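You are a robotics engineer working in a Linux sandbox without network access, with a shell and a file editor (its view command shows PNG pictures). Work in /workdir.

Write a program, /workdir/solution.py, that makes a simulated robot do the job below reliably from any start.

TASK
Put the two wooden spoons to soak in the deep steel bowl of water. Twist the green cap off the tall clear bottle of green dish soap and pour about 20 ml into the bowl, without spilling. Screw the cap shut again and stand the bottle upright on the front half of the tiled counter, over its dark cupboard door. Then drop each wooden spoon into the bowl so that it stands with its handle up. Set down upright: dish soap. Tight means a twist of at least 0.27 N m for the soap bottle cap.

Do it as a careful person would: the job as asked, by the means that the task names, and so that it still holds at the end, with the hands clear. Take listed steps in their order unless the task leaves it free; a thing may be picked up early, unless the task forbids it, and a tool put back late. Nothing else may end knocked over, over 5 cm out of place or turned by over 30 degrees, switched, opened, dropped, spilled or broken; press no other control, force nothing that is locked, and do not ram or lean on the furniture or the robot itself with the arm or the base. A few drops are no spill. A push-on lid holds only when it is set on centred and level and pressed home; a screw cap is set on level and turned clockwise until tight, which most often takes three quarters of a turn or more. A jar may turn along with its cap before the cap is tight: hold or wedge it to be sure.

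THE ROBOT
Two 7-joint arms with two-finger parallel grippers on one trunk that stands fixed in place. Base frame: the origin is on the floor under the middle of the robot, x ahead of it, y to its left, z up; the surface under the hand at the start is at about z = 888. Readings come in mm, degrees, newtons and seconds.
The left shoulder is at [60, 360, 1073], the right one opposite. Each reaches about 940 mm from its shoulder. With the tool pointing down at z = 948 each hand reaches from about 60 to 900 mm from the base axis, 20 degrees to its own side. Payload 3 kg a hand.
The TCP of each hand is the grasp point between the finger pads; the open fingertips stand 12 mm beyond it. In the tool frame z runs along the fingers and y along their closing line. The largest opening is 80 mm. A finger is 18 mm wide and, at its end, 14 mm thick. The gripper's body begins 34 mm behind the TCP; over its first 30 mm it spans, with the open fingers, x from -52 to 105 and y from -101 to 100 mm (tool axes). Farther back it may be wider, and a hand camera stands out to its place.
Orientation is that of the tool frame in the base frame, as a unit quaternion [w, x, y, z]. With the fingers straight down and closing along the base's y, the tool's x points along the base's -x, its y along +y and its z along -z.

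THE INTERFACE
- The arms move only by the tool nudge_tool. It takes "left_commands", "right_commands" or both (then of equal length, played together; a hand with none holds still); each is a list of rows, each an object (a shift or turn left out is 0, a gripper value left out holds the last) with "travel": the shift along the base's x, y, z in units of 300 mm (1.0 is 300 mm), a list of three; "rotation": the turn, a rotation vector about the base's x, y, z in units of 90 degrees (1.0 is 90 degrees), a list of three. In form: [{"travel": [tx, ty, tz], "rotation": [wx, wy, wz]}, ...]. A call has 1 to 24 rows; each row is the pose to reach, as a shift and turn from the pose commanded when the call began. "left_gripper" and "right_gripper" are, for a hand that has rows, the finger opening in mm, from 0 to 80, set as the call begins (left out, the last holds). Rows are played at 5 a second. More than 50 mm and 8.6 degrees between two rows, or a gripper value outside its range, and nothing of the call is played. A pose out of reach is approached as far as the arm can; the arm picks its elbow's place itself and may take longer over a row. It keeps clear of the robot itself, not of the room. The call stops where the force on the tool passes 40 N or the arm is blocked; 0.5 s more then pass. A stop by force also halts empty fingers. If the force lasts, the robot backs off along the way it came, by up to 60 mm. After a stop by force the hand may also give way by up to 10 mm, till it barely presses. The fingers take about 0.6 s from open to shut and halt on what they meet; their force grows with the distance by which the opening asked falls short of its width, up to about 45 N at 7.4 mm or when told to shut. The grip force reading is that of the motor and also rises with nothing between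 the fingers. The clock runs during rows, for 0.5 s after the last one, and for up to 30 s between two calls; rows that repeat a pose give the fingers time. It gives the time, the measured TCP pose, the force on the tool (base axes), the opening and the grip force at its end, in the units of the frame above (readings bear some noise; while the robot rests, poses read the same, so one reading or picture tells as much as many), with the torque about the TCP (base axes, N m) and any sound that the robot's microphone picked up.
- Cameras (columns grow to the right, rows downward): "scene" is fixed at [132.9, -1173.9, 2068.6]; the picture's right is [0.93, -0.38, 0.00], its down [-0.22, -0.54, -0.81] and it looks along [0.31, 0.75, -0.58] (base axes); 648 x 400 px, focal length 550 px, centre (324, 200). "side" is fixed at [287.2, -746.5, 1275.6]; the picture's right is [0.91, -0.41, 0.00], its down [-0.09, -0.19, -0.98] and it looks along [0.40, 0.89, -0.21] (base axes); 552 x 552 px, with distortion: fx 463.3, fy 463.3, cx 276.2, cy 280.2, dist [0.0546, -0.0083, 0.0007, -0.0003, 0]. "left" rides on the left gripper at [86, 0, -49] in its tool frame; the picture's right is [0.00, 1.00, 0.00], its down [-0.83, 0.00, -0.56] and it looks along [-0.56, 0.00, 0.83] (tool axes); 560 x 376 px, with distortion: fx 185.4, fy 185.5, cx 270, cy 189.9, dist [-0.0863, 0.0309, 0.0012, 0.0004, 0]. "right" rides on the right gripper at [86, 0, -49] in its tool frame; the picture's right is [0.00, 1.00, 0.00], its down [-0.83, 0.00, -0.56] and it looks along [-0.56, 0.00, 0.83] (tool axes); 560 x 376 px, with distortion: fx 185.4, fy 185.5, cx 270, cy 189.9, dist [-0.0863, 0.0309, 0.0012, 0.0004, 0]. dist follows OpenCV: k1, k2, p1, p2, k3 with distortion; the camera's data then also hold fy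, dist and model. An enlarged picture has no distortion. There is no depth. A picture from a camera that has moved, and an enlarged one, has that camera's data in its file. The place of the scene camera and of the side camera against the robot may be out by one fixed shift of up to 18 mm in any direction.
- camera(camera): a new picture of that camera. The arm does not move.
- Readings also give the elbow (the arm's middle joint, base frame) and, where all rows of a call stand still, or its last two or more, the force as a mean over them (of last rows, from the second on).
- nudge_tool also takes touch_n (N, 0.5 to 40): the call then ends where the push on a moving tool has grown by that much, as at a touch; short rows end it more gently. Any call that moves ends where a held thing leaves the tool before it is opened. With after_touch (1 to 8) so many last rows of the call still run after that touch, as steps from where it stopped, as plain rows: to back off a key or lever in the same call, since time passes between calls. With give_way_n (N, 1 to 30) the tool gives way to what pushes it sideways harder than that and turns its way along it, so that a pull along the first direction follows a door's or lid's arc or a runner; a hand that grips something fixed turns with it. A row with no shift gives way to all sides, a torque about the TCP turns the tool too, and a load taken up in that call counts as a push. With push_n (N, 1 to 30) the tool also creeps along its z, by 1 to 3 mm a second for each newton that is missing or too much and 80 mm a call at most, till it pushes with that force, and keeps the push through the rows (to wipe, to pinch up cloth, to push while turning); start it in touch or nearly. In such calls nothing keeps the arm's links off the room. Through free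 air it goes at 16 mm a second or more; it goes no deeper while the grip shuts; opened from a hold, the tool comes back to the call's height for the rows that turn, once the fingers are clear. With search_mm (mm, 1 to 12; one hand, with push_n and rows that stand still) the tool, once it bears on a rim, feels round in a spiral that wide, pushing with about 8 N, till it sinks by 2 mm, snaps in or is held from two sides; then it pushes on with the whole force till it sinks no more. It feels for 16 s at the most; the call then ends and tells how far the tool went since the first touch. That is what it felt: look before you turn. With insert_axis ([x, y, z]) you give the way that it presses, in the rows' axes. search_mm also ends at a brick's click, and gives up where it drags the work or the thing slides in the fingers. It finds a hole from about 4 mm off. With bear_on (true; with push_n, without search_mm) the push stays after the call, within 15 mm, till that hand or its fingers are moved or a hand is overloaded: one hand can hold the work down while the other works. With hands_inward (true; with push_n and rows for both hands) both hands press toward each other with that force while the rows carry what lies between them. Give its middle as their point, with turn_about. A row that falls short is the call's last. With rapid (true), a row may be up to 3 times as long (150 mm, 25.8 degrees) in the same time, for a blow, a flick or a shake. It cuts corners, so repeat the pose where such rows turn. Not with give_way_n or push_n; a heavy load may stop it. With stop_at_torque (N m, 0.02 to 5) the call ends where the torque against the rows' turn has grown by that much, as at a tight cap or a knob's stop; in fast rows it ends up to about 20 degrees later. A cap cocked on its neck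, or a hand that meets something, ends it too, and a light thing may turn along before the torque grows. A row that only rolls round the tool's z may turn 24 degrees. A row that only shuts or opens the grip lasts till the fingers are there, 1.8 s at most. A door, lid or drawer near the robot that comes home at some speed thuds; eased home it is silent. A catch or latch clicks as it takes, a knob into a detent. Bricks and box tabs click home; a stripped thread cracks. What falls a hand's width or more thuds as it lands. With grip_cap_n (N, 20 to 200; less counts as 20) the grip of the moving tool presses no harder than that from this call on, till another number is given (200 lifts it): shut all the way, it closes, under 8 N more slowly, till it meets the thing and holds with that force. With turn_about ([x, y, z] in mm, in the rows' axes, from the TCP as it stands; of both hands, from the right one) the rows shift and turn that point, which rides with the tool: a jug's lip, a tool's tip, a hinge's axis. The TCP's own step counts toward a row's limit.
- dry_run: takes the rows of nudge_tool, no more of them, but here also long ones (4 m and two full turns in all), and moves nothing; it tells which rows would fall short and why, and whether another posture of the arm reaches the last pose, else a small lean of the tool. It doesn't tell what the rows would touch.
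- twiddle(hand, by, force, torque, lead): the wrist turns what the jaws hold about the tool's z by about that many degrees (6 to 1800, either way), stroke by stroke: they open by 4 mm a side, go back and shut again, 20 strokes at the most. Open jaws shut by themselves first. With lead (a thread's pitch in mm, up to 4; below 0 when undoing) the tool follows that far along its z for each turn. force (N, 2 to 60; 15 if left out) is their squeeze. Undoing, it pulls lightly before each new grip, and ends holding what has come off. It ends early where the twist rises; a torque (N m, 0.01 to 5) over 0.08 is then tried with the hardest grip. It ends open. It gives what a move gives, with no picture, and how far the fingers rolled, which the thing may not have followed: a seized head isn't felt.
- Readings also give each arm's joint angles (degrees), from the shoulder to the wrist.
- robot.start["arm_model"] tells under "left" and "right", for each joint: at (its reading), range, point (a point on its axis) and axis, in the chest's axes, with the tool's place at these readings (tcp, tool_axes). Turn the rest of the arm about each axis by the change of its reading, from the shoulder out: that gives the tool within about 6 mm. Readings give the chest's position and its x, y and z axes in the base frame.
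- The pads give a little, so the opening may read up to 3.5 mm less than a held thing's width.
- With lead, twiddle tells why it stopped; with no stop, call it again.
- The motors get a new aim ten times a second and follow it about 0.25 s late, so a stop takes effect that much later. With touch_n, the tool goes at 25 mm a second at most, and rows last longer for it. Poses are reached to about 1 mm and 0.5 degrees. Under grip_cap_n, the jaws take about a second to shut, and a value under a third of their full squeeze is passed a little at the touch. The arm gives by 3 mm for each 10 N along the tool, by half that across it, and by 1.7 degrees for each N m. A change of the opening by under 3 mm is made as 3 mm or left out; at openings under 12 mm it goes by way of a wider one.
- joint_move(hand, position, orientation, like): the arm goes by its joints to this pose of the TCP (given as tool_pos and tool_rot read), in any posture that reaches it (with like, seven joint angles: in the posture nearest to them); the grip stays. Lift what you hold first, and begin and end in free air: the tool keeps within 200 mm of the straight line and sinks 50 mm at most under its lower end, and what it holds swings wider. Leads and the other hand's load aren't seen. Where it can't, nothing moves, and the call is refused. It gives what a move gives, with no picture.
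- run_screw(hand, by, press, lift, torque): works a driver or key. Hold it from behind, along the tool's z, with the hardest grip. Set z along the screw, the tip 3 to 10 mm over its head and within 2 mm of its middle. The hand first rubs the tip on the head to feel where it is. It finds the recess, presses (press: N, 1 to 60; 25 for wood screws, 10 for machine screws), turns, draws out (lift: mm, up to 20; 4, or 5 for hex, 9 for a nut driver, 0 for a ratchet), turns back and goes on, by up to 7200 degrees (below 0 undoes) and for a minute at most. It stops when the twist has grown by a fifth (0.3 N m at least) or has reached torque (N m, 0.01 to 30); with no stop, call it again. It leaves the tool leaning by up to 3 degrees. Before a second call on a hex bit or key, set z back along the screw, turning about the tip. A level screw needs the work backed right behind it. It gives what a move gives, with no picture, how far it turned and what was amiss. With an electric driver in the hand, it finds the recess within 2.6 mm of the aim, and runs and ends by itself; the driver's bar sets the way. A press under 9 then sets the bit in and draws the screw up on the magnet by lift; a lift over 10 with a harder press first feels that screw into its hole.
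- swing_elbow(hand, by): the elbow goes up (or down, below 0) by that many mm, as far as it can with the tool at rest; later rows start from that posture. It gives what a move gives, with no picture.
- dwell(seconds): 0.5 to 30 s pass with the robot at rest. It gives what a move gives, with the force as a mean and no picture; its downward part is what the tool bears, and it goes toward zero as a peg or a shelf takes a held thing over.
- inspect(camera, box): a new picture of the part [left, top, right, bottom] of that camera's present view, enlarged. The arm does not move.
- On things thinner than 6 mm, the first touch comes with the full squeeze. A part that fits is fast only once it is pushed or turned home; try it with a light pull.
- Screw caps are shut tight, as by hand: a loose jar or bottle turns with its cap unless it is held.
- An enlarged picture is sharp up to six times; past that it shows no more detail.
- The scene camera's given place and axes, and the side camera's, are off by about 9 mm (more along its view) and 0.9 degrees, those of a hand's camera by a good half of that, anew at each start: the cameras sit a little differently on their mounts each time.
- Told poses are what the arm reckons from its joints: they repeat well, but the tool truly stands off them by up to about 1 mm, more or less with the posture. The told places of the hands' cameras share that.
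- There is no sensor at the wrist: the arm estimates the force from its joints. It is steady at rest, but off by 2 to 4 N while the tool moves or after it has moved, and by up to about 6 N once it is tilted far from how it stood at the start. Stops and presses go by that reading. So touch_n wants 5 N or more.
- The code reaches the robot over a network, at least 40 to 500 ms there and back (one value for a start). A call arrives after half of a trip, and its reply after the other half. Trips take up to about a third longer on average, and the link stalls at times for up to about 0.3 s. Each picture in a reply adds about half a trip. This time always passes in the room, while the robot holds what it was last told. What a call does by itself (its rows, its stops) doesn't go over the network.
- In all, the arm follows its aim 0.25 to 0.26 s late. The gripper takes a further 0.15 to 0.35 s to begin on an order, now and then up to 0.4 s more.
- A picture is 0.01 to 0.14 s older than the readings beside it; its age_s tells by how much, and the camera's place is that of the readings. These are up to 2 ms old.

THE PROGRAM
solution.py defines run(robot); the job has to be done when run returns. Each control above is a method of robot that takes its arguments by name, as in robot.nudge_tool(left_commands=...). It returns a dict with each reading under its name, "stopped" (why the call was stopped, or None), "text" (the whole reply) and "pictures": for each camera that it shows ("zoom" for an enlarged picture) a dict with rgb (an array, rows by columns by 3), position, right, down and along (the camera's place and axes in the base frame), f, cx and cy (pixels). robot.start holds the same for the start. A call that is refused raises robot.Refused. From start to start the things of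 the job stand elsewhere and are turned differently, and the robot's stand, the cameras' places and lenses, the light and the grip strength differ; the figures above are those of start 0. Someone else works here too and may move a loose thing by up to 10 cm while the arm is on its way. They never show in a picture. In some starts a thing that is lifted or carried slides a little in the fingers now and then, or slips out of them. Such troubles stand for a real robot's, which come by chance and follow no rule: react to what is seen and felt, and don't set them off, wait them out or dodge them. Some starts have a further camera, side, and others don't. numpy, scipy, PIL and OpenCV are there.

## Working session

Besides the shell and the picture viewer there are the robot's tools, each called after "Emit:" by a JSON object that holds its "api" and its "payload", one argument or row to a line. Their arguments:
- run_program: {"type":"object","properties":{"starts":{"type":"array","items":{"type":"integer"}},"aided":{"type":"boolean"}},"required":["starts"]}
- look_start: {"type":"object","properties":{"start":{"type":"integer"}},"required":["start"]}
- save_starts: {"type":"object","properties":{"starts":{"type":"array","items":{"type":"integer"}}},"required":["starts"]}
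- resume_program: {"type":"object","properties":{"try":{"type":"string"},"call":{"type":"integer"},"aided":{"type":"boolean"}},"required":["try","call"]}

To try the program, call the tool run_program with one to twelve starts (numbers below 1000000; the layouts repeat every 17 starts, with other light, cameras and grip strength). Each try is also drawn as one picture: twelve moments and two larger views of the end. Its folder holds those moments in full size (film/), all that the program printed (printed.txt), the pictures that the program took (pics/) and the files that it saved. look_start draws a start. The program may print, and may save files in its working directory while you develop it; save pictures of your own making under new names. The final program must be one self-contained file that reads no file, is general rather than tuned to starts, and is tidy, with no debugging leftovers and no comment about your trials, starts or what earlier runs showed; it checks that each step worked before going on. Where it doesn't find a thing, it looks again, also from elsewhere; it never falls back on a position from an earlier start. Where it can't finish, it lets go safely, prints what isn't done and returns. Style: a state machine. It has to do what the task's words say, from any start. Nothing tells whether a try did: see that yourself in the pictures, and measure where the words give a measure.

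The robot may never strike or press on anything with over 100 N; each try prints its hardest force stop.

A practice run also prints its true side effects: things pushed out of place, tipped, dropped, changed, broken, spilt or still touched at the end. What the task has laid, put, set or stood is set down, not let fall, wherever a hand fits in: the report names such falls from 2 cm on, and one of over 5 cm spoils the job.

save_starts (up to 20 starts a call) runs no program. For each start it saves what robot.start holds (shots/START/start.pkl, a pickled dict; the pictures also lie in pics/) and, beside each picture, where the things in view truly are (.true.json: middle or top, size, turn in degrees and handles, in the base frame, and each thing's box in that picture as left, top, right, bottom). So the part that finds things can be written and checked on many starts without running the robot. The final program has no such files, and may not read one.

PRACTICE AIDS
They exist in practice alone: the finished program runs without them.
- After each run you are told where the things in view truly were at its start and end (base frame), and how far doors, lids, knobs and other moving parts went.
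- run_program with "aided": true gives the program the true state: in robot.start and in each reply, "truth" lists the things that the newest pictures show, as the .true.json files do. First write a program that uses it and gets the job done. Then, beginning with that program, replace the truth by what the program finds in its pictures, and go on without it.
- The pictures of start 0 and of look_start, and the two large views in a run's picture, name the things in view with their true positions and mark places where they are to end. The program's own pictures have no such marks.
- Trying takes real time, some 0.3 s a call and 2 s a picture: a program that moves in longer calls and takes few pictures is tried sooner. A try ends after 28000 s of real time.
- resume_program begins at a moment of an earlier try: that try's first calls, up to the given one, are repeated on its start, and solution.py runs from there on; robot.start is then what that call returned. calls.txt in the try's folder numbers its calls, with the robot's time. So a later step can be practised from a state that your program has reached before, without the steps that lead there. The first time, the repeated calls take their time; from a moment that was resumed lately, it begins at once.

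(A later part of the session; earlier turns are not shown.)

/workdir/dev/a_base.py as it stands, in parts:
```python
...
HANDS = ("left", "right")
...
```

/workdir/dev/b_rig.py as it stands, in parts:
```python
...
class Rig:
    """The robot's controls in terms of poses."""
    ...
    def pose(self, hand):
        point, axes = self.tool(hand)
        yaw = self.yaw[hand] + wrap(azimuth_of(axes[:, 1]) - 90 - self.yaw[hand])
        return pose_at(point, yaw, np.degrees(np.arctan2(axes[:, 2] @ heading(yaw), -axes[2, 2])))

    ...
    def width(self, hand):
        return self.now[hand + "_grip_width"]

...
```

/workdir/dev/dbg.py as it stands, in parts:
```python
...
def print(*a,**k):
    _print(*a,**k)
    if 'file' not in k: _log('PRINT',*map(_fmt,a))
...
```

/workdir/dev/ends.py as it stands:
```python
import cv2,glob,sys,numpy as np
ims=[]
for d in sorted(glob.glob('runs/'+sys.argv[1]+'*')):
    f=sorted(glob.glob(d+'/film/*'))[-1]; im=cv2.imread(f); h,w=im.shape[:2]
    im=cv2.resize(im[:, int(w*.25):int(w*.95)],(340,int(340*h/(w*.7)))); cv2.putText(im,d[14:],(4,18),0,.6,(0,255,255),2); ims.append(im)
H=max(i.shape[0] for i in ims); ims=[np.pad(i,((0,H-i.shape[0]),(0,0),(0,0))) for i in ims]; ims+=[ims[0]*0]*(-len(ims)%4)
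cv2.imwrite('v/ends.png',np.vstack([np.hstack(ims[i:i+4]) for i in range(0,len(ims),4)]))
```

Emit:
{"api": "run_program", "payload": {
  "starts": [31012,31013,31014,31015,31016,52005,52006,52007,52008,52009,52010,52011]
}}

```text
start 31012: the program ran to its end; ended at 576 s after 268 calls; force stops 0; side effects: none; picture: runs/037_start31012/film.png
truly, at the start (base frame, mm): dish soap bottle middle [746.0, 265.0, 1019.0], turned -15.0 degrees; mixer bowl middle [838.0, -137.0, 835.0], turned -90.0 degrees; tiled counter top [730.0, 250.0, 888.0], turned -90.0 degrees; wooden spoon middle [667.0, 11.0, 896.0], turned -87.0 degrees; wooden spoon middle [919.0, 122.0, 896.0], turned -5.0 degrees; soap bottle cap middle [746.0, 265.0, 1148.0], turned -15.0 degrees
truly, at the end (base frame, mm): dish soap bottle middle [670.0, 336.0, 1019.0], turned 72.0 degrees; mixer bowl middle [846.0, -138.0, 835.0], turned -89.0 degrees; tiled counter top [730.0, 250.0, 888.0], turned -90.0 degrees; wooden spoon middle [892.0, -84.0, 883.0], turned -140.0 degrees; wooden spoon middle [855.0, -68.0, 892.0], turned -107.0 degrees; soap bottle cap middle [670.0, 336.0, 1148.0], turned 121.0 degrees
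truly, parts that move: hand sink cold tap turns from 0 (shut) to 90 (open) degrees: 0 at the start, 0 to 0 on the way, 0 at the end; hand sink hot tap turns from 0 (shut) to 90 (open) degrees: 0 at the start, 0 to 0 on the way, 0 at the end; hand soap pump slides from 0 (shut) to 13 (open) mm: -0 at the start, -0 to -0 on the way, -0 at the end; microwave timer dial turns from 0 (shut) to 300 (open) degrees: 0 at the start, 0 to 0 on the way, 0 at the end
soak spoon: the spoon is no longer where it lay
Done, with 19 ml of soap.

start 31013: the program ran to its end; ended at 489 s after 202 calls; force stops 0; side effects: none; picture: runs/037_start31013/film.png
truly, at the start (base frame, mm): dish soap bottle middle [690.0, 204.0, 1019.0], turned 145.0 degrees; mixer bowl middle [788.0, -187.0, 835.0], turned -90.0 degrees; tiled counter top [680.0, 200.0, 888.0], turned -90.0 degrees; wooden spoon middle [601.0, -61.0, 896.0], turned 70.0 degrees; wooden spoon middle [911.0, 64.0, 896.0], turned -12.0 degrees; soap bottle cap middle [690.0, 204.0, 1148.0], turned 145.0 degrees
truly, at the end (base frame, mm): dish soap bottle middle [648.0, 249.0, 1019.0], turned 72.0 degrees; mixer bowl middle [785.0, -188.0, 835.0], turned -87.0 degrees; tiled counter top [680.0, 200.0, 888.0], turned -90.0 degrees; wooden spoon middle [805.0, -123.0, 890.0], turned -116.0 degrees; wooden spoon middle [830.0, -142.0, 894.0], turned -138.0 degrees; soap bottle cap middle [648.0, 249.0, 1148.0], turned 111.0 degrees
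truly, parts that move: hand sink cold tap turns from 0 (shut) to 90 (open) degrees: 0 at the start, 0 to 0 on the way, 0 at the end; hand sink hot tap turns from 0 (shut) to 90 (open) degrees: 0 at the start, 0 to 0 on the way, 0 at the end; hand soap pump slides from 0 (shut) to 13 (open) mm: -0 at the start, -0 to -0 on the way, -0 at the end; microwave timer dial turns from 0 (shut) to 300 (open) degrees: 0 at the start, 0 to 0 on the way, 0 at the end
Done, with 21 ml of soap.

start 31014: the program ran to its end; ended at 541 s after 278 calls; force stops 0; side effects: none; picture: runs/037_start31014/film.png
truly, at the start (base frame, mm): dish soap bottle middle [430.0, 162.0, 1019.0], turned 61.0 degrees; mixer bowl middle [538.0, -238.0, 835.0], turned -90.0 degrees; tiled counter top [430.0, 150.0, 888.0], turned -90.0 degrees; wooden spoon middle [365.0, -206.0, 896.0], turned -79.0 degrees; wooden spoon middle [783.0, -45.0, 896.0], turned -77.0 degrees; soap bottle cap middle [430.0, 162.0, 1148.0], turned 61.0 degrees; bottle cap middle [652.0, 268.0, 1118.0], turned -90.0 degrees; hand soap pump middle [804.0, 223.0, 1157.0], slid to -0.0 (shut 0.0, open 13.0); almond milk bottle middle [652.0, 268.0, 1000.0], turned -90.0 degrees; hand sink cold tap middle [679.0, -264.0, 947.0], turned to 0.0 degrees (shut 0.0, open 90.0); hand sink hot tap middle [679.0, -160.0, 947.0], turned to 0.0 degrees (shut 0.0, open 90.0)
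truly, at the end (base frame, mm): dish soap bottle middle [486.0, 203.0, 1019.0], turned 78.0 degrees; mixer bowl middle [535.0, -238.0, 835.0], turned -88.0 degrees; tiled counter top [430.0, 150.0, 888.0], turned -90.0 degrees; wooden spoon middle [543.0, -168.0, 889.0], turned -104.0 degrees; wooden spoon middle [571.0, -186.0, 893.0], turned -133.0 degrees; microwave timer dial middle [471.0, 606.0, 1397.0], turned to 0.0 degrees (shut 0.0, open 300.0); soap bottle cap middle [486.0, 203.0, 1148.0], turned 117.0 degrees; microwave power dial middle [471.0, 606.0, 1494.0], turned to 180.0 degrees (shut 0.0, open 180.0); bottle cap middle [652.0, 268.0, 1118.0], turned -90.0 degrees
truly, parts that move: hand soap pump slides from 0 (shut) to 13 (open) mm: -0 at the start, -0 to -0 on the way, -0 at the end; hand sink cold tap turns from 0 (shut) to 90 (open) degrees: 0 at the start, 0 to 0 on the way, 0 at the end; hand sink hot tap turns from 0 (shut) to 90 (open) degrees: 0 at the start, 0 to 0 on the way, 0 at the end; microwave timer dial turns from 0 (shut) to 300 (open) degrees: 0 at the start, 0 to 0 on the way, 0 at the end; microwave power dial turns from 0 (shut) to 180 (open) degrees: 180 at the start, 180 to 180 on the way, 180 at the end
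choose spoon: no hand can get at a spoon
soak spoon: the right hand did not arrive (stopped in row 9 (right hand): the held thing left the tool; the commanded pose is now the measured one)
Done, with 19 ml of soap.

start 31015: the program ran to its end; ended at 687 s after 336 calls; force stops 0; side effects: none; picture: runs/037_start31015/film.png
truly, at the start (base frame, mm): dish soap bottle middle [642.0, 167.0, 1019.0], turned 137.0 degrees; mixer bowl middle [738.0, -237.0, 835.0], turned -90.0 degrees; tiled counter top [630.0, 150.0, 888.0], turned -90.0 degrees; wooden spoon middle [533.0, -175.0, 896.0], turned 70.0 degrees; wooden spoon middle [823.0, 0.0, 896.0], turned 178.0 degrees; soap bottle cap middle [642.0, 167.0, 1148.0], turned 137.0 degrees; bottle cap middle [821.0, 268.0, 1118.0], turned -90.0 degrees
truly, at the end (base frame, mm): dish soap bottle middle [657.0, 204.0, 1019.0], turned 72.0 degrees; mixer bowl middle [735.0, -238.0, 835.0], turned -88.0 degrees; tiled counter top [630.0, 150.0, 888.0], turned -90.0 degrees; wooden spoon middle [758.0, -175.0, 889.0], turned -122.0 degrees; wooden spoon middle [698.0, -173.0, 891.0], turned -63.0 degrees; soap bottle cap middle [657.0, 204.0, 1148.0], turned 112.0 degrees; microwave timer dial middle [670.0, 607.0, 1397.0], turned to 0.0 degrees (shut 0.0, open 300.0); microwave power dial middle [670.0, 607.0, 1494.0], turned to 180.0 degrees (shut 0.0, open 180.0)
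truly, parts that move: hand sink cold tap turns from 0 (shut) to 90 (open) degrees: 0 at the start, 0 to 0 on the way, 0 at the end; hand sink hot tap turns from 0 (shut) to 90 (open) degrees: 0 at the start, 0 to 0 on the way, 0 at the end; hand soap pump slides from 0 (shut) to 13 (open) mm: -0 at the start, -0 to -0 on the way, -0 at the end; microwave timer dial turns from 0 (shut) to 300 (open) degrees: 0 at the start, 0 to 0 on the way, 0 at the end; microwave power dial turns from 0 (shut) to 180 (open) degrees: 180 at the start, 180 to 180 on the way, 180 at the end
close bottle: the cap does not find the neck
shift spoon: the right hand did not arrive (stopped in row 6 (right hand): the held thing left the tool; the commanded pose is now the measured one)
Done, with 21 ml of soap.

start 31016: the program ran to its end; ended at 472 s after 220 calls; force stops 0; side effects: none; picture: runs/037_start31016/film.png
truly, at the start (base frame, mm): dish soap bottle middle [644.0, 173.0, 1019.0], turned 130.0 degrees; mixer bowl middle [788.0, -238.0, 835.0], turned -90.0 degrees; tiled counter top [680.0, 150.0, 888.0], turned -90.0 degrees; wooden spoon middle [556.0, -164.0, 896.0], turned 91.0 degrees; wooden spoon middle [815.0, 63.0, 896.0], turned -114.0 degrees; soap bottle cap middle [644.0, 173.0, 1148.0], turned 130.0 degrees
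truly, at the end (base frame, mm): dish soap bottle middle [673.0, 243.0, 1019.0], turned 82.0 degrees; mixer bowl middle [785.0, -238.0, 835.0], turned -87.0 degrees; tiled counter top [680.0, 150.0, 888.0], turned -90.0 degrees; wooden spoon middle [797.0, -169.0, 889.0], turned -112.0 degrees; wooden spoon middle [818.0, -188.0, 893.0], turned -137.0 degrees; soap bottle cap middle [673.0, 243.0, 1148.0], turned 121.0 degrees
truly, parts that move: hand sink cold tap turns from 0 (shut) to 90 (open) degrees: 0 at the start, 0 to 0 on the way, 0 at the end; hand sink hot tap turns from 0 (shut) to 90 (open) degrees: 0 at the start, 0 to 0 on the way, 0 at the end; hand soap pump slides from 0 (shut) to 13 (open) mm: -0 at the start, -0 to -0 on the way, -0 at the end; microwave timer dial turns from 0 (shut) to 300 (open) degrees: 0 at the start, 0 to 0 on the way, 0 at the end
Done, with 21 ml of soap.

start 52005: the program ran to its end; ended at 409 s after 209 calls; force stops 0; side effects: none; picture: runs/037_start52005/film.png
truly, at the start (base frame, mm): dish soap bottle middle [662.0, 156.0, 1019.0], turned -174.0 degrees; mixer bowl middle [788.0, -238.0, 835.0], turned -90.0 degrees; tiled counter top [680.0, 150.0, 888.0], turned -90.0 degrees; wooden spoon middle [564.0, -214.0, 896.0], turned -90.0 degrees; wooden spoon middle [907.0, 56.0, 896.0], turned 175.0 degrees; soap bottle cap middle [662.0, 156.0, 1148.0], turned -174.0 degrees
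truly, at the end (base frame, mm): dish soap bottle middle [654.0, 241.0, 1019.0], turned 90.0 degrees; mixer bowl middle [794.0, -208.0, 840.0], turned -88.0 degrees; tiled counter top [680.0, 150.0, 888.0], turned -90.0 degrees; wooden spoon middle [814.0, -124.0, 862.0], turned -110.0 degrees; wooden spoon middle [769.0, -122.0, 868.0], turned -85.0 degrees; soap bottle cap middle [654.0, 241.0, 1148.0], turned 126.0 degrees
truly, parts that move: hand sink cold tap turns from 0 (shut) to 90 (open) degrees: 0 at the start, 0 to 0 on the way, 0 at the end; hand sink hot tap turns from 0 (shut) to 90 (open) degrees: 0 at the start, 0 to 0 on the way, 0 at the end; hand soap pump slides from 0 (shut) to 13 (open) mm: -0 at the start, -0 to -0 on the way, -0 at the end; microwave timer dial turns from 0 (shut) to 300 (open) degrees: 0 at the start, 0 to 0 on the way, 0 at the end
Done, with 21 ml of soap.

start 52006: the program ran to its end; ended at 447 s after 221 calls; force stops 0; side effects: none; picture: runs/037_start52006/film.png
truly, at the start (base frame, mm): dish soap bottle middle [681.0, 251.0, 1019.0], turned 175.0 degrees; mixer bowl middle [788.0, -137.0, 835.0], turned -90.0 degrees; tiled counter top [680.0, 250.0, 888.0], turned -90.0 degrees; wooden spoon middle [596.0, -235.0, 896.0], turned 103.0 degrees; wooden spoon middle [826.0, 122.0, 896.0], turned 1.0 degrees; soap bottle cap middle [681.0, 251.0, 1148.0], turned 175.0 degrees; bottle cap middle [907.0, 368.0, 1118.0], turned -90.0 degrees
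truly, at the end (base frame, mm): dish soap bottle middle [656.0, 299.0, 1019.0], turned 80.0 degrees; mixer bowl middle [796.0, -138.0, 835.0], turned -88.0 degrees; tiled counter top [680.0, 250.0, 888.0], turned -90.0 degrees; wooden spoon middle [843.0, -87.0, 882.0], turned -147.0 degrees; wooden spoon middle [810.0, -73.0, 892.0], turned -100.0 degrees; soap bottle cap middle [656.0, 299.0, 1148.0], turned 120.0 degrees
truly, parts that move: hand sink cold tap turns from 0 (shut) to 90 (open) degrees: 0 at the start, 0 to 0 on the way, 0 at the end; hand sink hot tap turns from 0 (shut) to 90 (open) degrees: 0 at the start, 0 to 0 on the way, -0 at the end; hand soap pump slides from 0 (shut) to 13 (open) mm: -0 at the start, -0 to -0 on the way, -0 at the end
shift spoon: the spoon is no longer where it lay
Done, with 21 ml of soap.

start 52007: the program ran to its end; ended at 666 s after 289 calls; force stops 0; side effects: none; picture: runs/037_start52007/film.png
truly, at the start (base frame, mm): dish soap bottle middle [746.0, 265.0, 1019.0], turned -15.0 degrees; mixer bowl middle [838.0, -137.0, 835.0], turned -90.0 degrees; tiled counter top [730.0, 250.0, 888.0], turned -90.0 degrees; wooden spoon middle [667.0, 11.0, 896.0], turned -87.0 degrees; wooden spoon middle [919.0, 122.0, 896.0], turned -5.0 degrees; soap bottle cap middle [746.0, 265.0, 1148.0], turned -15.0 degrees
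truly, at the end (base frame, mm): dish soap bottle middle [663.0, 319.0, 1019.0], turned 71.0 degrees; mixer bowl middle [835.0, -138.0, 835.0], turned -88.0 degrees; tiled counter top [730.0, 250.0, 888.0], turned -90.0 degrees; wooden spoon middle [855.0, -73.0, 889.0], turned -118.0 degrees; wooden spoon middle [873.0, -89.0, 893.0], turned -137.0 degrees; soap bottle cap middle [663.0, 319.0, 1148.0], turned 121.0 degrees
truly, parts that move: hand sink cold tap turns from 0 (shut) to 90 (open) degrees: 0 at the start, 0 to 0 on the way, 0 at the end; hand sink hot tap turns from 0 (shut) to 90 (open) degrees: 0 at the start, 0 to 0 on the way, 0 at the end; hand soap pump slides from 0 (shut) to 13 (open) mm: -0 at the start, -0 to -0 on the way, -0 at the end; microwave timer dial turns from 0 (shut) to 300 (open) degrees: 0 at the start, 0 to 0 on the way, 0 at the end
shift spoon: the spoon is no longer where it lay
Done, with 21 ml of soap.

start 52008: the program ran to its end; ended at 547 s after 250 calls; force stops 0; side effects: none; picture: runs/037_start52008/film.png
truly, at the start (base frame, mm): dish soap bottle middle [690.0, 204.0, 1019.0], turned 145.0 degrees; mixer bowl middle [788.0, -187.0, 835.0], turned -90.0 degrees; tiled counter top [680.0, 200.0, 888.0], turned -90.0 degrees; wooden spoon middle [601.0, -61.0, 896.0], turned 70.0 degrees; wooden spoon middle [911.0, 64.0, 896.0], turned -12.0 degrees; soap bottle cap middle [690.0, 204.0, 1148.0], turned 145.0 degrees; microwave timer dial middle [720.0, 657.0, 1397.0], turned to 0.0 degrees (shut 0.0, open 300.0); microwave power dial middle [720.0, 657.0, 1494.0], turned to 180.0 degrees (shut 0.0, open 180.0)
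truly, at the end (base frame, mm): dish soap bottle middle [654.0, 273.0, 1019.0], turned 69.0 degrees; mixer bowl middle [785.0, -188.0, 835.0], turned -87.0 degrees; tiled counter top [680.0, 200.0, 888.0], turned -90.0 degrees; wooden spoon middle [802.0, -122.0, 889.0], turned -111.0 degrees; wooden spoon middle [819.0, -136.0, 893.0], turned -134.0 degrees; soap bottle cap middle [654.0, 273.0, 1148.0], turned 121.0 degrees
truly, parts that move: microwave timer dial turns from 0 (shut) to 300 (open) degrees: 0 at the start, 0 to 0 on the way, 0 at the end; microwave power dial turns from 0 (shut) to 180 (open) degrees: 180 at the start, 180 to 180 on the way, 180 at the end; hand sink cold tap turns from 0 (shut) to 90 (open) degrees: 0 at the start, 0 to 0 on the way, 0 at the end; hand sink hot tap turns from 0 (shut) to 90 (open) degrees: 0 at the start, 0 to 0 on the way, -0 at the end; hand soap pump slides from 0 (shut) to 13 (open) mm: -0 at the start, -0 to -0 on the way, -0 at the end
soak spoon: the spoon is no longer where it lay
Done, with 19 ml of soap.

start 52009: the program ran to its end; ended at 276 s after 175 calls; force stops 0; side effects: none; picture: runs/037_start52009/film.png
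truly, at the start (base frame, mm): dish soap bottle middle [430.0, 162.0, 1019.0], turned 61.0 degrees; mixer bowl middle [538.0, -237.0, 835.0], turned -90.0 degrees; tiled counter top [430.0, 150.0, 888.0], turned -90.0 degrees; wooden spoon middle [365.0, -206.0, 896.0], turned -79.0 degrees; wooden spoon middle [783.0, -45.0, 896.0], turned -77.0 degrees; soap bottle cap middle [430.0, 162.0, 1148.0], turned 62.0 degrees; bottle cap middle [652.0, 268.0, 1118.0], turned -90.0 degrees; hand soap pump middle [804.0, 223.0, 1157.0], slid to -0.0 (shut 0.0, open 13.0); almond milk bottle middle [652.0, 268.0, 1000.0], turned -90.0 degrees; hand gel bottle middle [739.0, 164.0, 980.0], turned -50.0 degrees; hand soap bottle middle [805.0, 228.0, 1008.0], turned 170.0 degrees
truly, at the end (base frame, mm): dish soap bottle middle [495.0, 203.0, 1019.0], turned 81.0 degrees; mixer bowl middle [538.0, -237.0, 835.0], turned -90.0 degrees; tiled counter top [430.0, 150.0, 888.0], turned -90.0 degrees; wooden spoon middle [365.0, -206.0, 896.0], turned -79.0 degrees; wooden spoon middle [783.0, -45.0, 896.0], turned -77.0 degrees; microwave timer dial middle [470.0, 606.0, 1397.0], turned to 0.0 degrees (shut 0.0, open 300.0); soap bottle cap middle [495.0, 203.0, 1148.0], turned 120.0 degrees; bottle cap middle [652.0, 268.0, 1118.0], turned -90.0 degrees
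truly, parts that move: hand soap pump slides from 0 (shut) to 13 (open) mm: -0 at the start, -0 to -0 on the way, -0 at the end; hand sink cold tap turns from 0 (shut) to 90 (open) degrees: 0 at the start, 0 to 0 on the way, 0 at the end; hand sink hot tap turns from 0 (shut) to 90 (open) degrees: 0 at the start, 0 to 0 on the way, 0 at the end; microwave timer dial turns from 0 (shut) to 300 (open) degrees: 0 at the start, 0 to 0 on the way, 0 at the end
pour: the bottle can't be brought over the bowl
pour: the bottle can't be brought over the bowl
pour: the bottle can't be brought over the bowl
pour: the bottle can't be brought over the bowl
pour: the bottle can't be brought over the bowl
pour: the bottle can't be brought over the bowl
pour: the bottle can't be brought over the bowl
Not done: pouring 20 ml of soap; standing both spoons in the bowl

start 52010: the program ran to its end; ended at 399 s after 196 calls; force stops 0; side effects: none; picture: runs/037_start52010/film.png
truly, at the start (base frame, mm): dish soap bottle middle [642.0, 167.0, 1019.0], turned 137.0 degrees; mixer bowl middle [738.0, -237.0, 835.0], turned -90.0 degrees; tiled counter top [630.0, 150.0, 888.0], turned -90.0 degrees; wooden spoon middle [533.0, -175.0, 896.0], turned 70.0 degrees; wooden spoon middle [823.0, 0.0, 896.0], turned 178.0 degrees; soap bottle cap middle [642.0, 167.0, 1148.0], turned 137.0 degrees; bottle cap middle [821.0, 268.0, 1118.0], turned -90.0 degrees; almond milk bottle middle [821.0, 268.0, 1000.0], turned -90.0 degrees
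truly, at the end (base frame, mm): dish soap bottle middle [662.0, 199.0, 1019.0], turned 78.0 degrees; mixer bowl middle [735.0, -238.0, 835.0], turned -87.0 degrees; tiled counter top [630.0, 150.0, 888.0], turned -90.0 degrees; wooden spoon middle [757.0, -174.0, 889.0], turned -118.0 degrees; wooden spoon middle [695.0, -179.0, 890.0], turned -57.0 degrees; microwave timer dial middle [670.0, 607.0, 1397.0], turned to 0.0 degrees (shut 0.0, open 300.0); soap bottle cap middle [662.0, 199.0, 1148.0], turned 118.0 degrees; microwave power dial middle [670.0, 607.0, 1494.0], turned to 180.0 degrees (shut 0.0, open 180.0)
truly, parts that move: hand sink cold tap turns from 0 (shut) to 90 (open) degrees: 0 at the start, 0 to 0 on the way, 0 at the end; hand sink hot tap turns from 0 (shut) to 90 (open) degrees: 0 at the start, 0 to 0 on the way, 0 at the end; hand soap pump slides from 0 (shut) to 13 (open) mm: -0 at the start, -0 to -0 on the way, -0 at the end; microwave timer dial turns from 0 (shut) to 300 (open) degrees: 0 at the start, 0 to 0 on the way, 0 at the end; microwave power dial turns from 0 (shut) to 180 (open) degrees: 180 at the start, 180 to 180 on the way, 180 at the end
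Done, with 22 ml of soap.

start 52011: the program ran to its end; ended at 400 s after 191 calls; force stops 0; side effects: none; picture: runs/037_start52011/film.png
truly, at the start (base frame, mm): dish soap bottle middle [644.0, 173.0, 1019.0], turned 130.0 degrees; mixer bowl middle [788.0, -238.0, 835.0], turned -90.0 degrees; tiled counter top [680.0, 150.0, 888.0], turned -90.0 degrees; wooden spoon middle [556.0, -164.0, 896.0], turned 91.0 degrees; wooden spoon middle [815.0, 63.0, 896.0], turned -114.0 degrees; soap bottle cap middle [644.0, 173.0, 1148.0], turned 130.0 degrees; bottle cap middle [901.0, 268.0, 1118.0], turned -90.0 degrees; almond milk bottle middle [901.0, 268.0, 1000.0], turned -90.0 degrees
truly, at the end (base frame, mm): dish soap bottle middle [661.0, 238.0, 1019.0], turned 90.0 degrees; mixer bowl middle [785.0, -238.0, 835.0], turned -87.0 degrees; tiled counter top [680.0, 150.0, 888.0], turned -90.0 degrees; wooden spoon middle [825.0, -187.0, 889.0], turned -137.0 degrees; wooden spoon middle [793.0, -170.0, 894.0], turned -107.0 degrees; soap bottle cap middle [661.0, 238.0, 1148.0], turned 129.0 degrees
truly, parts that move: hand sink cold tap turns from 0 (shut) to 90 (open) degrees: 0 at the start, 0 to 0 on the way, 0 at the end; hand sink hot tap turns from 0 (shut) to 90 (open) degrees: 0 at the start, 0 to 0 on the way, 0 at the end; hand soap pump slides from 0 (shut) to 13 (open) mm: -0 at the start, -0 to -0 on the way, -0 at the end
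Done, with 21 ml of soap.
```

```bash
cd /workdir; python3 dev/ends.py 037; tail -75 runs/037_start52005/calls.txt | cut -c1-150 | head -5; ls runs/037_start52005/pics | tail -32 | tr '\n' ' '
```

```text
135 240.2 s nudge_tool
136 243.6 s nudge_tool
137 256.1 s nudge_tool
138 256.2 s inspect
139 258.1 s nudge_tool
209_left.json 209_left.png 210_right.json 210_right.png 211_zoom.json 211_zoom.png 212_zoom.json 212_zoom.png 213_zoom.json 213_zoom.png 214_zoom.json 214_zoom.png 215_zoom.json 215_zoom.png 220_zoom.json 220_zoom.png 222_zoom.json 222_zoom.png 236_left.json 236_left.png 237_right.json 237_right.png 238_zoom.json 238_zoom.png 239_zoom.json 239_zoom.png 240_zoom.json 240_zoom.png 241_zoom.json 241_zoom.png 242_zoom.json 242_zoom.png 
```

View /workdir/runs/037_start52005/film.png

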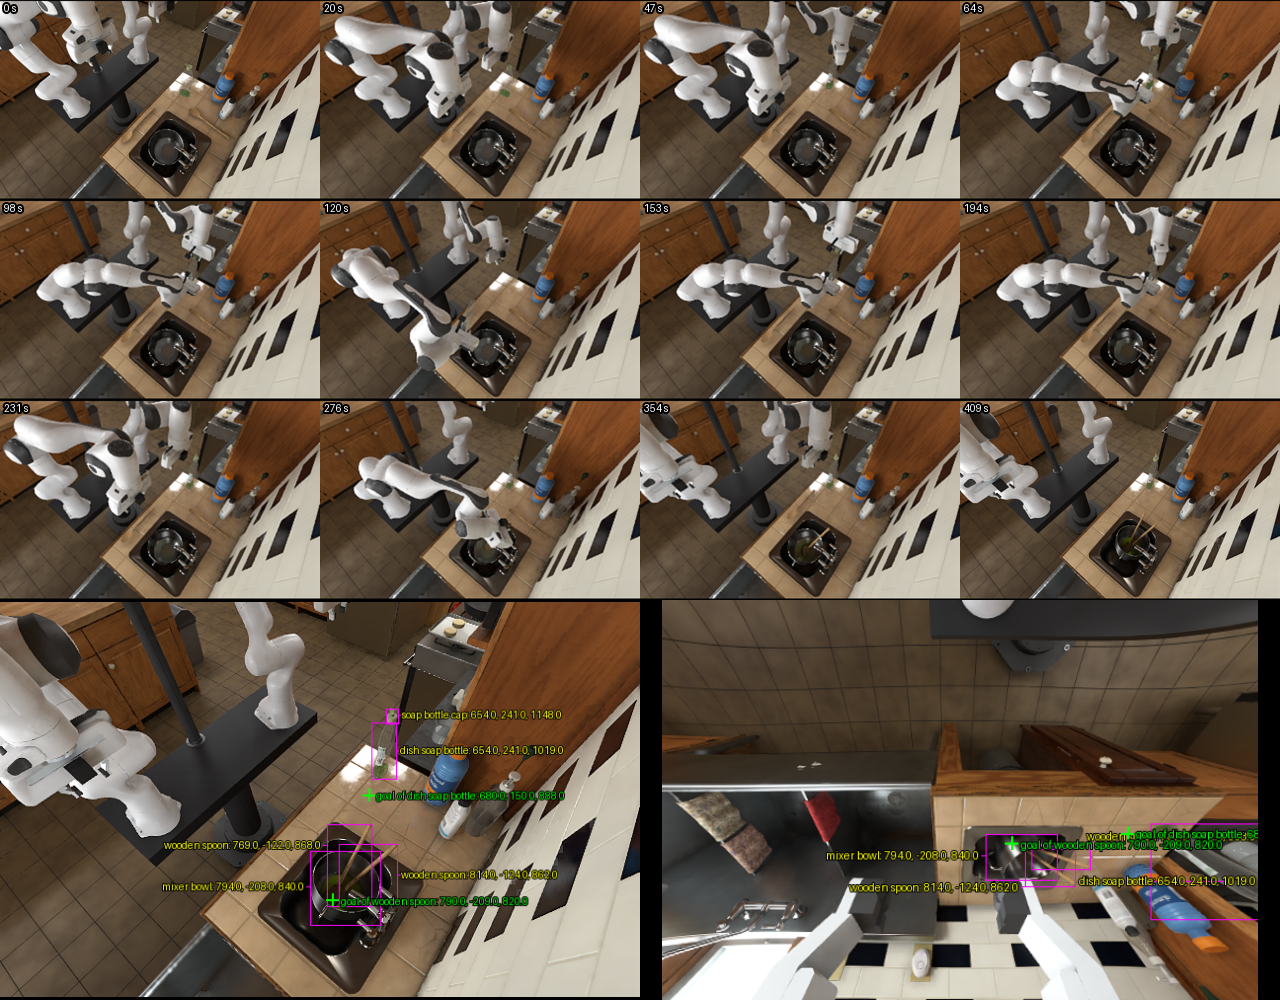

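```bash
cd /workdir && sed -n 178,209p runs/037_start52005/calls.txt | tr '\n' ';'; cat dev/spoononly.py; cat dev/a_base.py dev/b_rig.py > solution.py && cat >> solution.py <<'EOF'


def run(robot):
    rig = Rig(robot)
    np.set_printoptions(precision=1, suppress=True)
    for h in HANDS:
        print(h, rig.pose(h), rig.width(h), rig.now[h + "_ft_force"])
    r = robot.camera(camera="scene")
    print([(t["name"][-6:], t.get("centre"), t.get("yaw"), t.get("tilt")) for t in r.get("truth", []) if "spoon" in t["name"] or "bowl" in t["name"]])
EOF
```

```text
178 347.0 s camera;179 347.2 s inspect;180 347.8 s inspect;181 347.9 s inspect;182 348.0 s inspect;183 348.2 s inspect;184 354.5 s nudge_tool;185 358.4 s nudge_tool;186 364.3 s nudge_tool;187 364.4 s inspect;188 366.3 s nudge_tool;189 366.4 s inspect;190 368.8 s nudge_tool;191 370.6 s nudge_tool;192 372.6 s nudge_tool;193 376.9 s nudge_tool;194 382.7 s nudge_tool;195 385.1 s nudge_tool;196 386.5 s nudge_tool;197 388.1 s nudge_tool;198 389.9 s nudge_tool;199 394.3 s nudge_tool;200 398.2 s nudge_tool;201 398.3 s camera;202 398.4 s camera;203 398.6 s inspect;204 399.1 s inspect;205 399.2 s inspect;206 399.4 s inspect;207 399.5 s inspect;208 404.9 s nudge_tool;209 408.8 s nudge_tool;def _skip(self):
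    self.dips,self.full,self.left=1,60.,40.
    return "survey"
Job.hold_bottle=_skip
```

```bash
cd /workdir && ls && wc -l dev/[a-z]_*.py && cat solution.py | head -50 && ls runs | tail -15
```

```text
build.sh
dev
lg.sh
log.txt
mont.py
pics
resume.sh
runs
shots
solution.py
start0
truth.py
v
  102 dev/a_base.py
   75 dev/b_rig.py
  107 dev/c_view.py
   57 dev/d_room.py
  125 dev/e_spoons.py
  237 dev/f_things.py
  198 dev/g_plan.py
  116 dev/h_ways.py
  175 dev/i_ways.py
  541 dev/j_job.py
 1733 total
"""Soap the water in the steel bowl, shut the bottle and stand it by, then put both wooden spoons in to soak.

The job is a state machine (class Job, at the end). Before it stand the robot's controls, the finding of
things in the hand cameras' pictures, and the search for ways that keep the arms clear of the room.
"""
import contextlib

import cv2
import numpy as np
from scipy import ndimage, optimize, spatial
from scipy.spatial.transform import Rotation

# Lengths are in mm, angles in degrees, volumes in ml; places are in the base frame.
# A pose is [x, y, z, yaw, lean]: fingers down and the camera facing yaw, swung toward yaw by lean.
UP = np.array([0.0, 0.0, 1.0])
HANDS = ("left", "right")
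CAMERA_AT = np.array([86.0, 0.0, -49.0])    # a hand camera's place in its tool frame


class Trouble(Exception):
    """A step did not work."""


# ---------------------------------------------------------------- geometry

def turn(vector):
    return Rotation.from_rotvec(np.radians(vector)).as_matrix()


def turn_of(matrix):
    return np.degrees(Rotation.from_matrix(matrix).as_rotvec())


def vector(*parts):
    return np.stack(np.broadcast_arrays(*parts), -1).astype(float)


def heading(azimuth):
    return vector(np.cos(np.radians(azimuth)), np.sin(np.radians(azimuth)), 0)


def azimuth_of(way):
    return np.degrees(np.arctan2(way[..., 1], way[..., 0]))


def wrap(angle, period=360.0):
    return (angle + period / 2) % period - period / 2


def norm(way):
035_start31010
035_start31011
036_start2045
037_start31012
037_start31013
037_start31014
037_start31015
037_start31016
037_start52005
037_start52006
037_start52007
037_start52008
037_start52009
037_start52010
037_start52011
```

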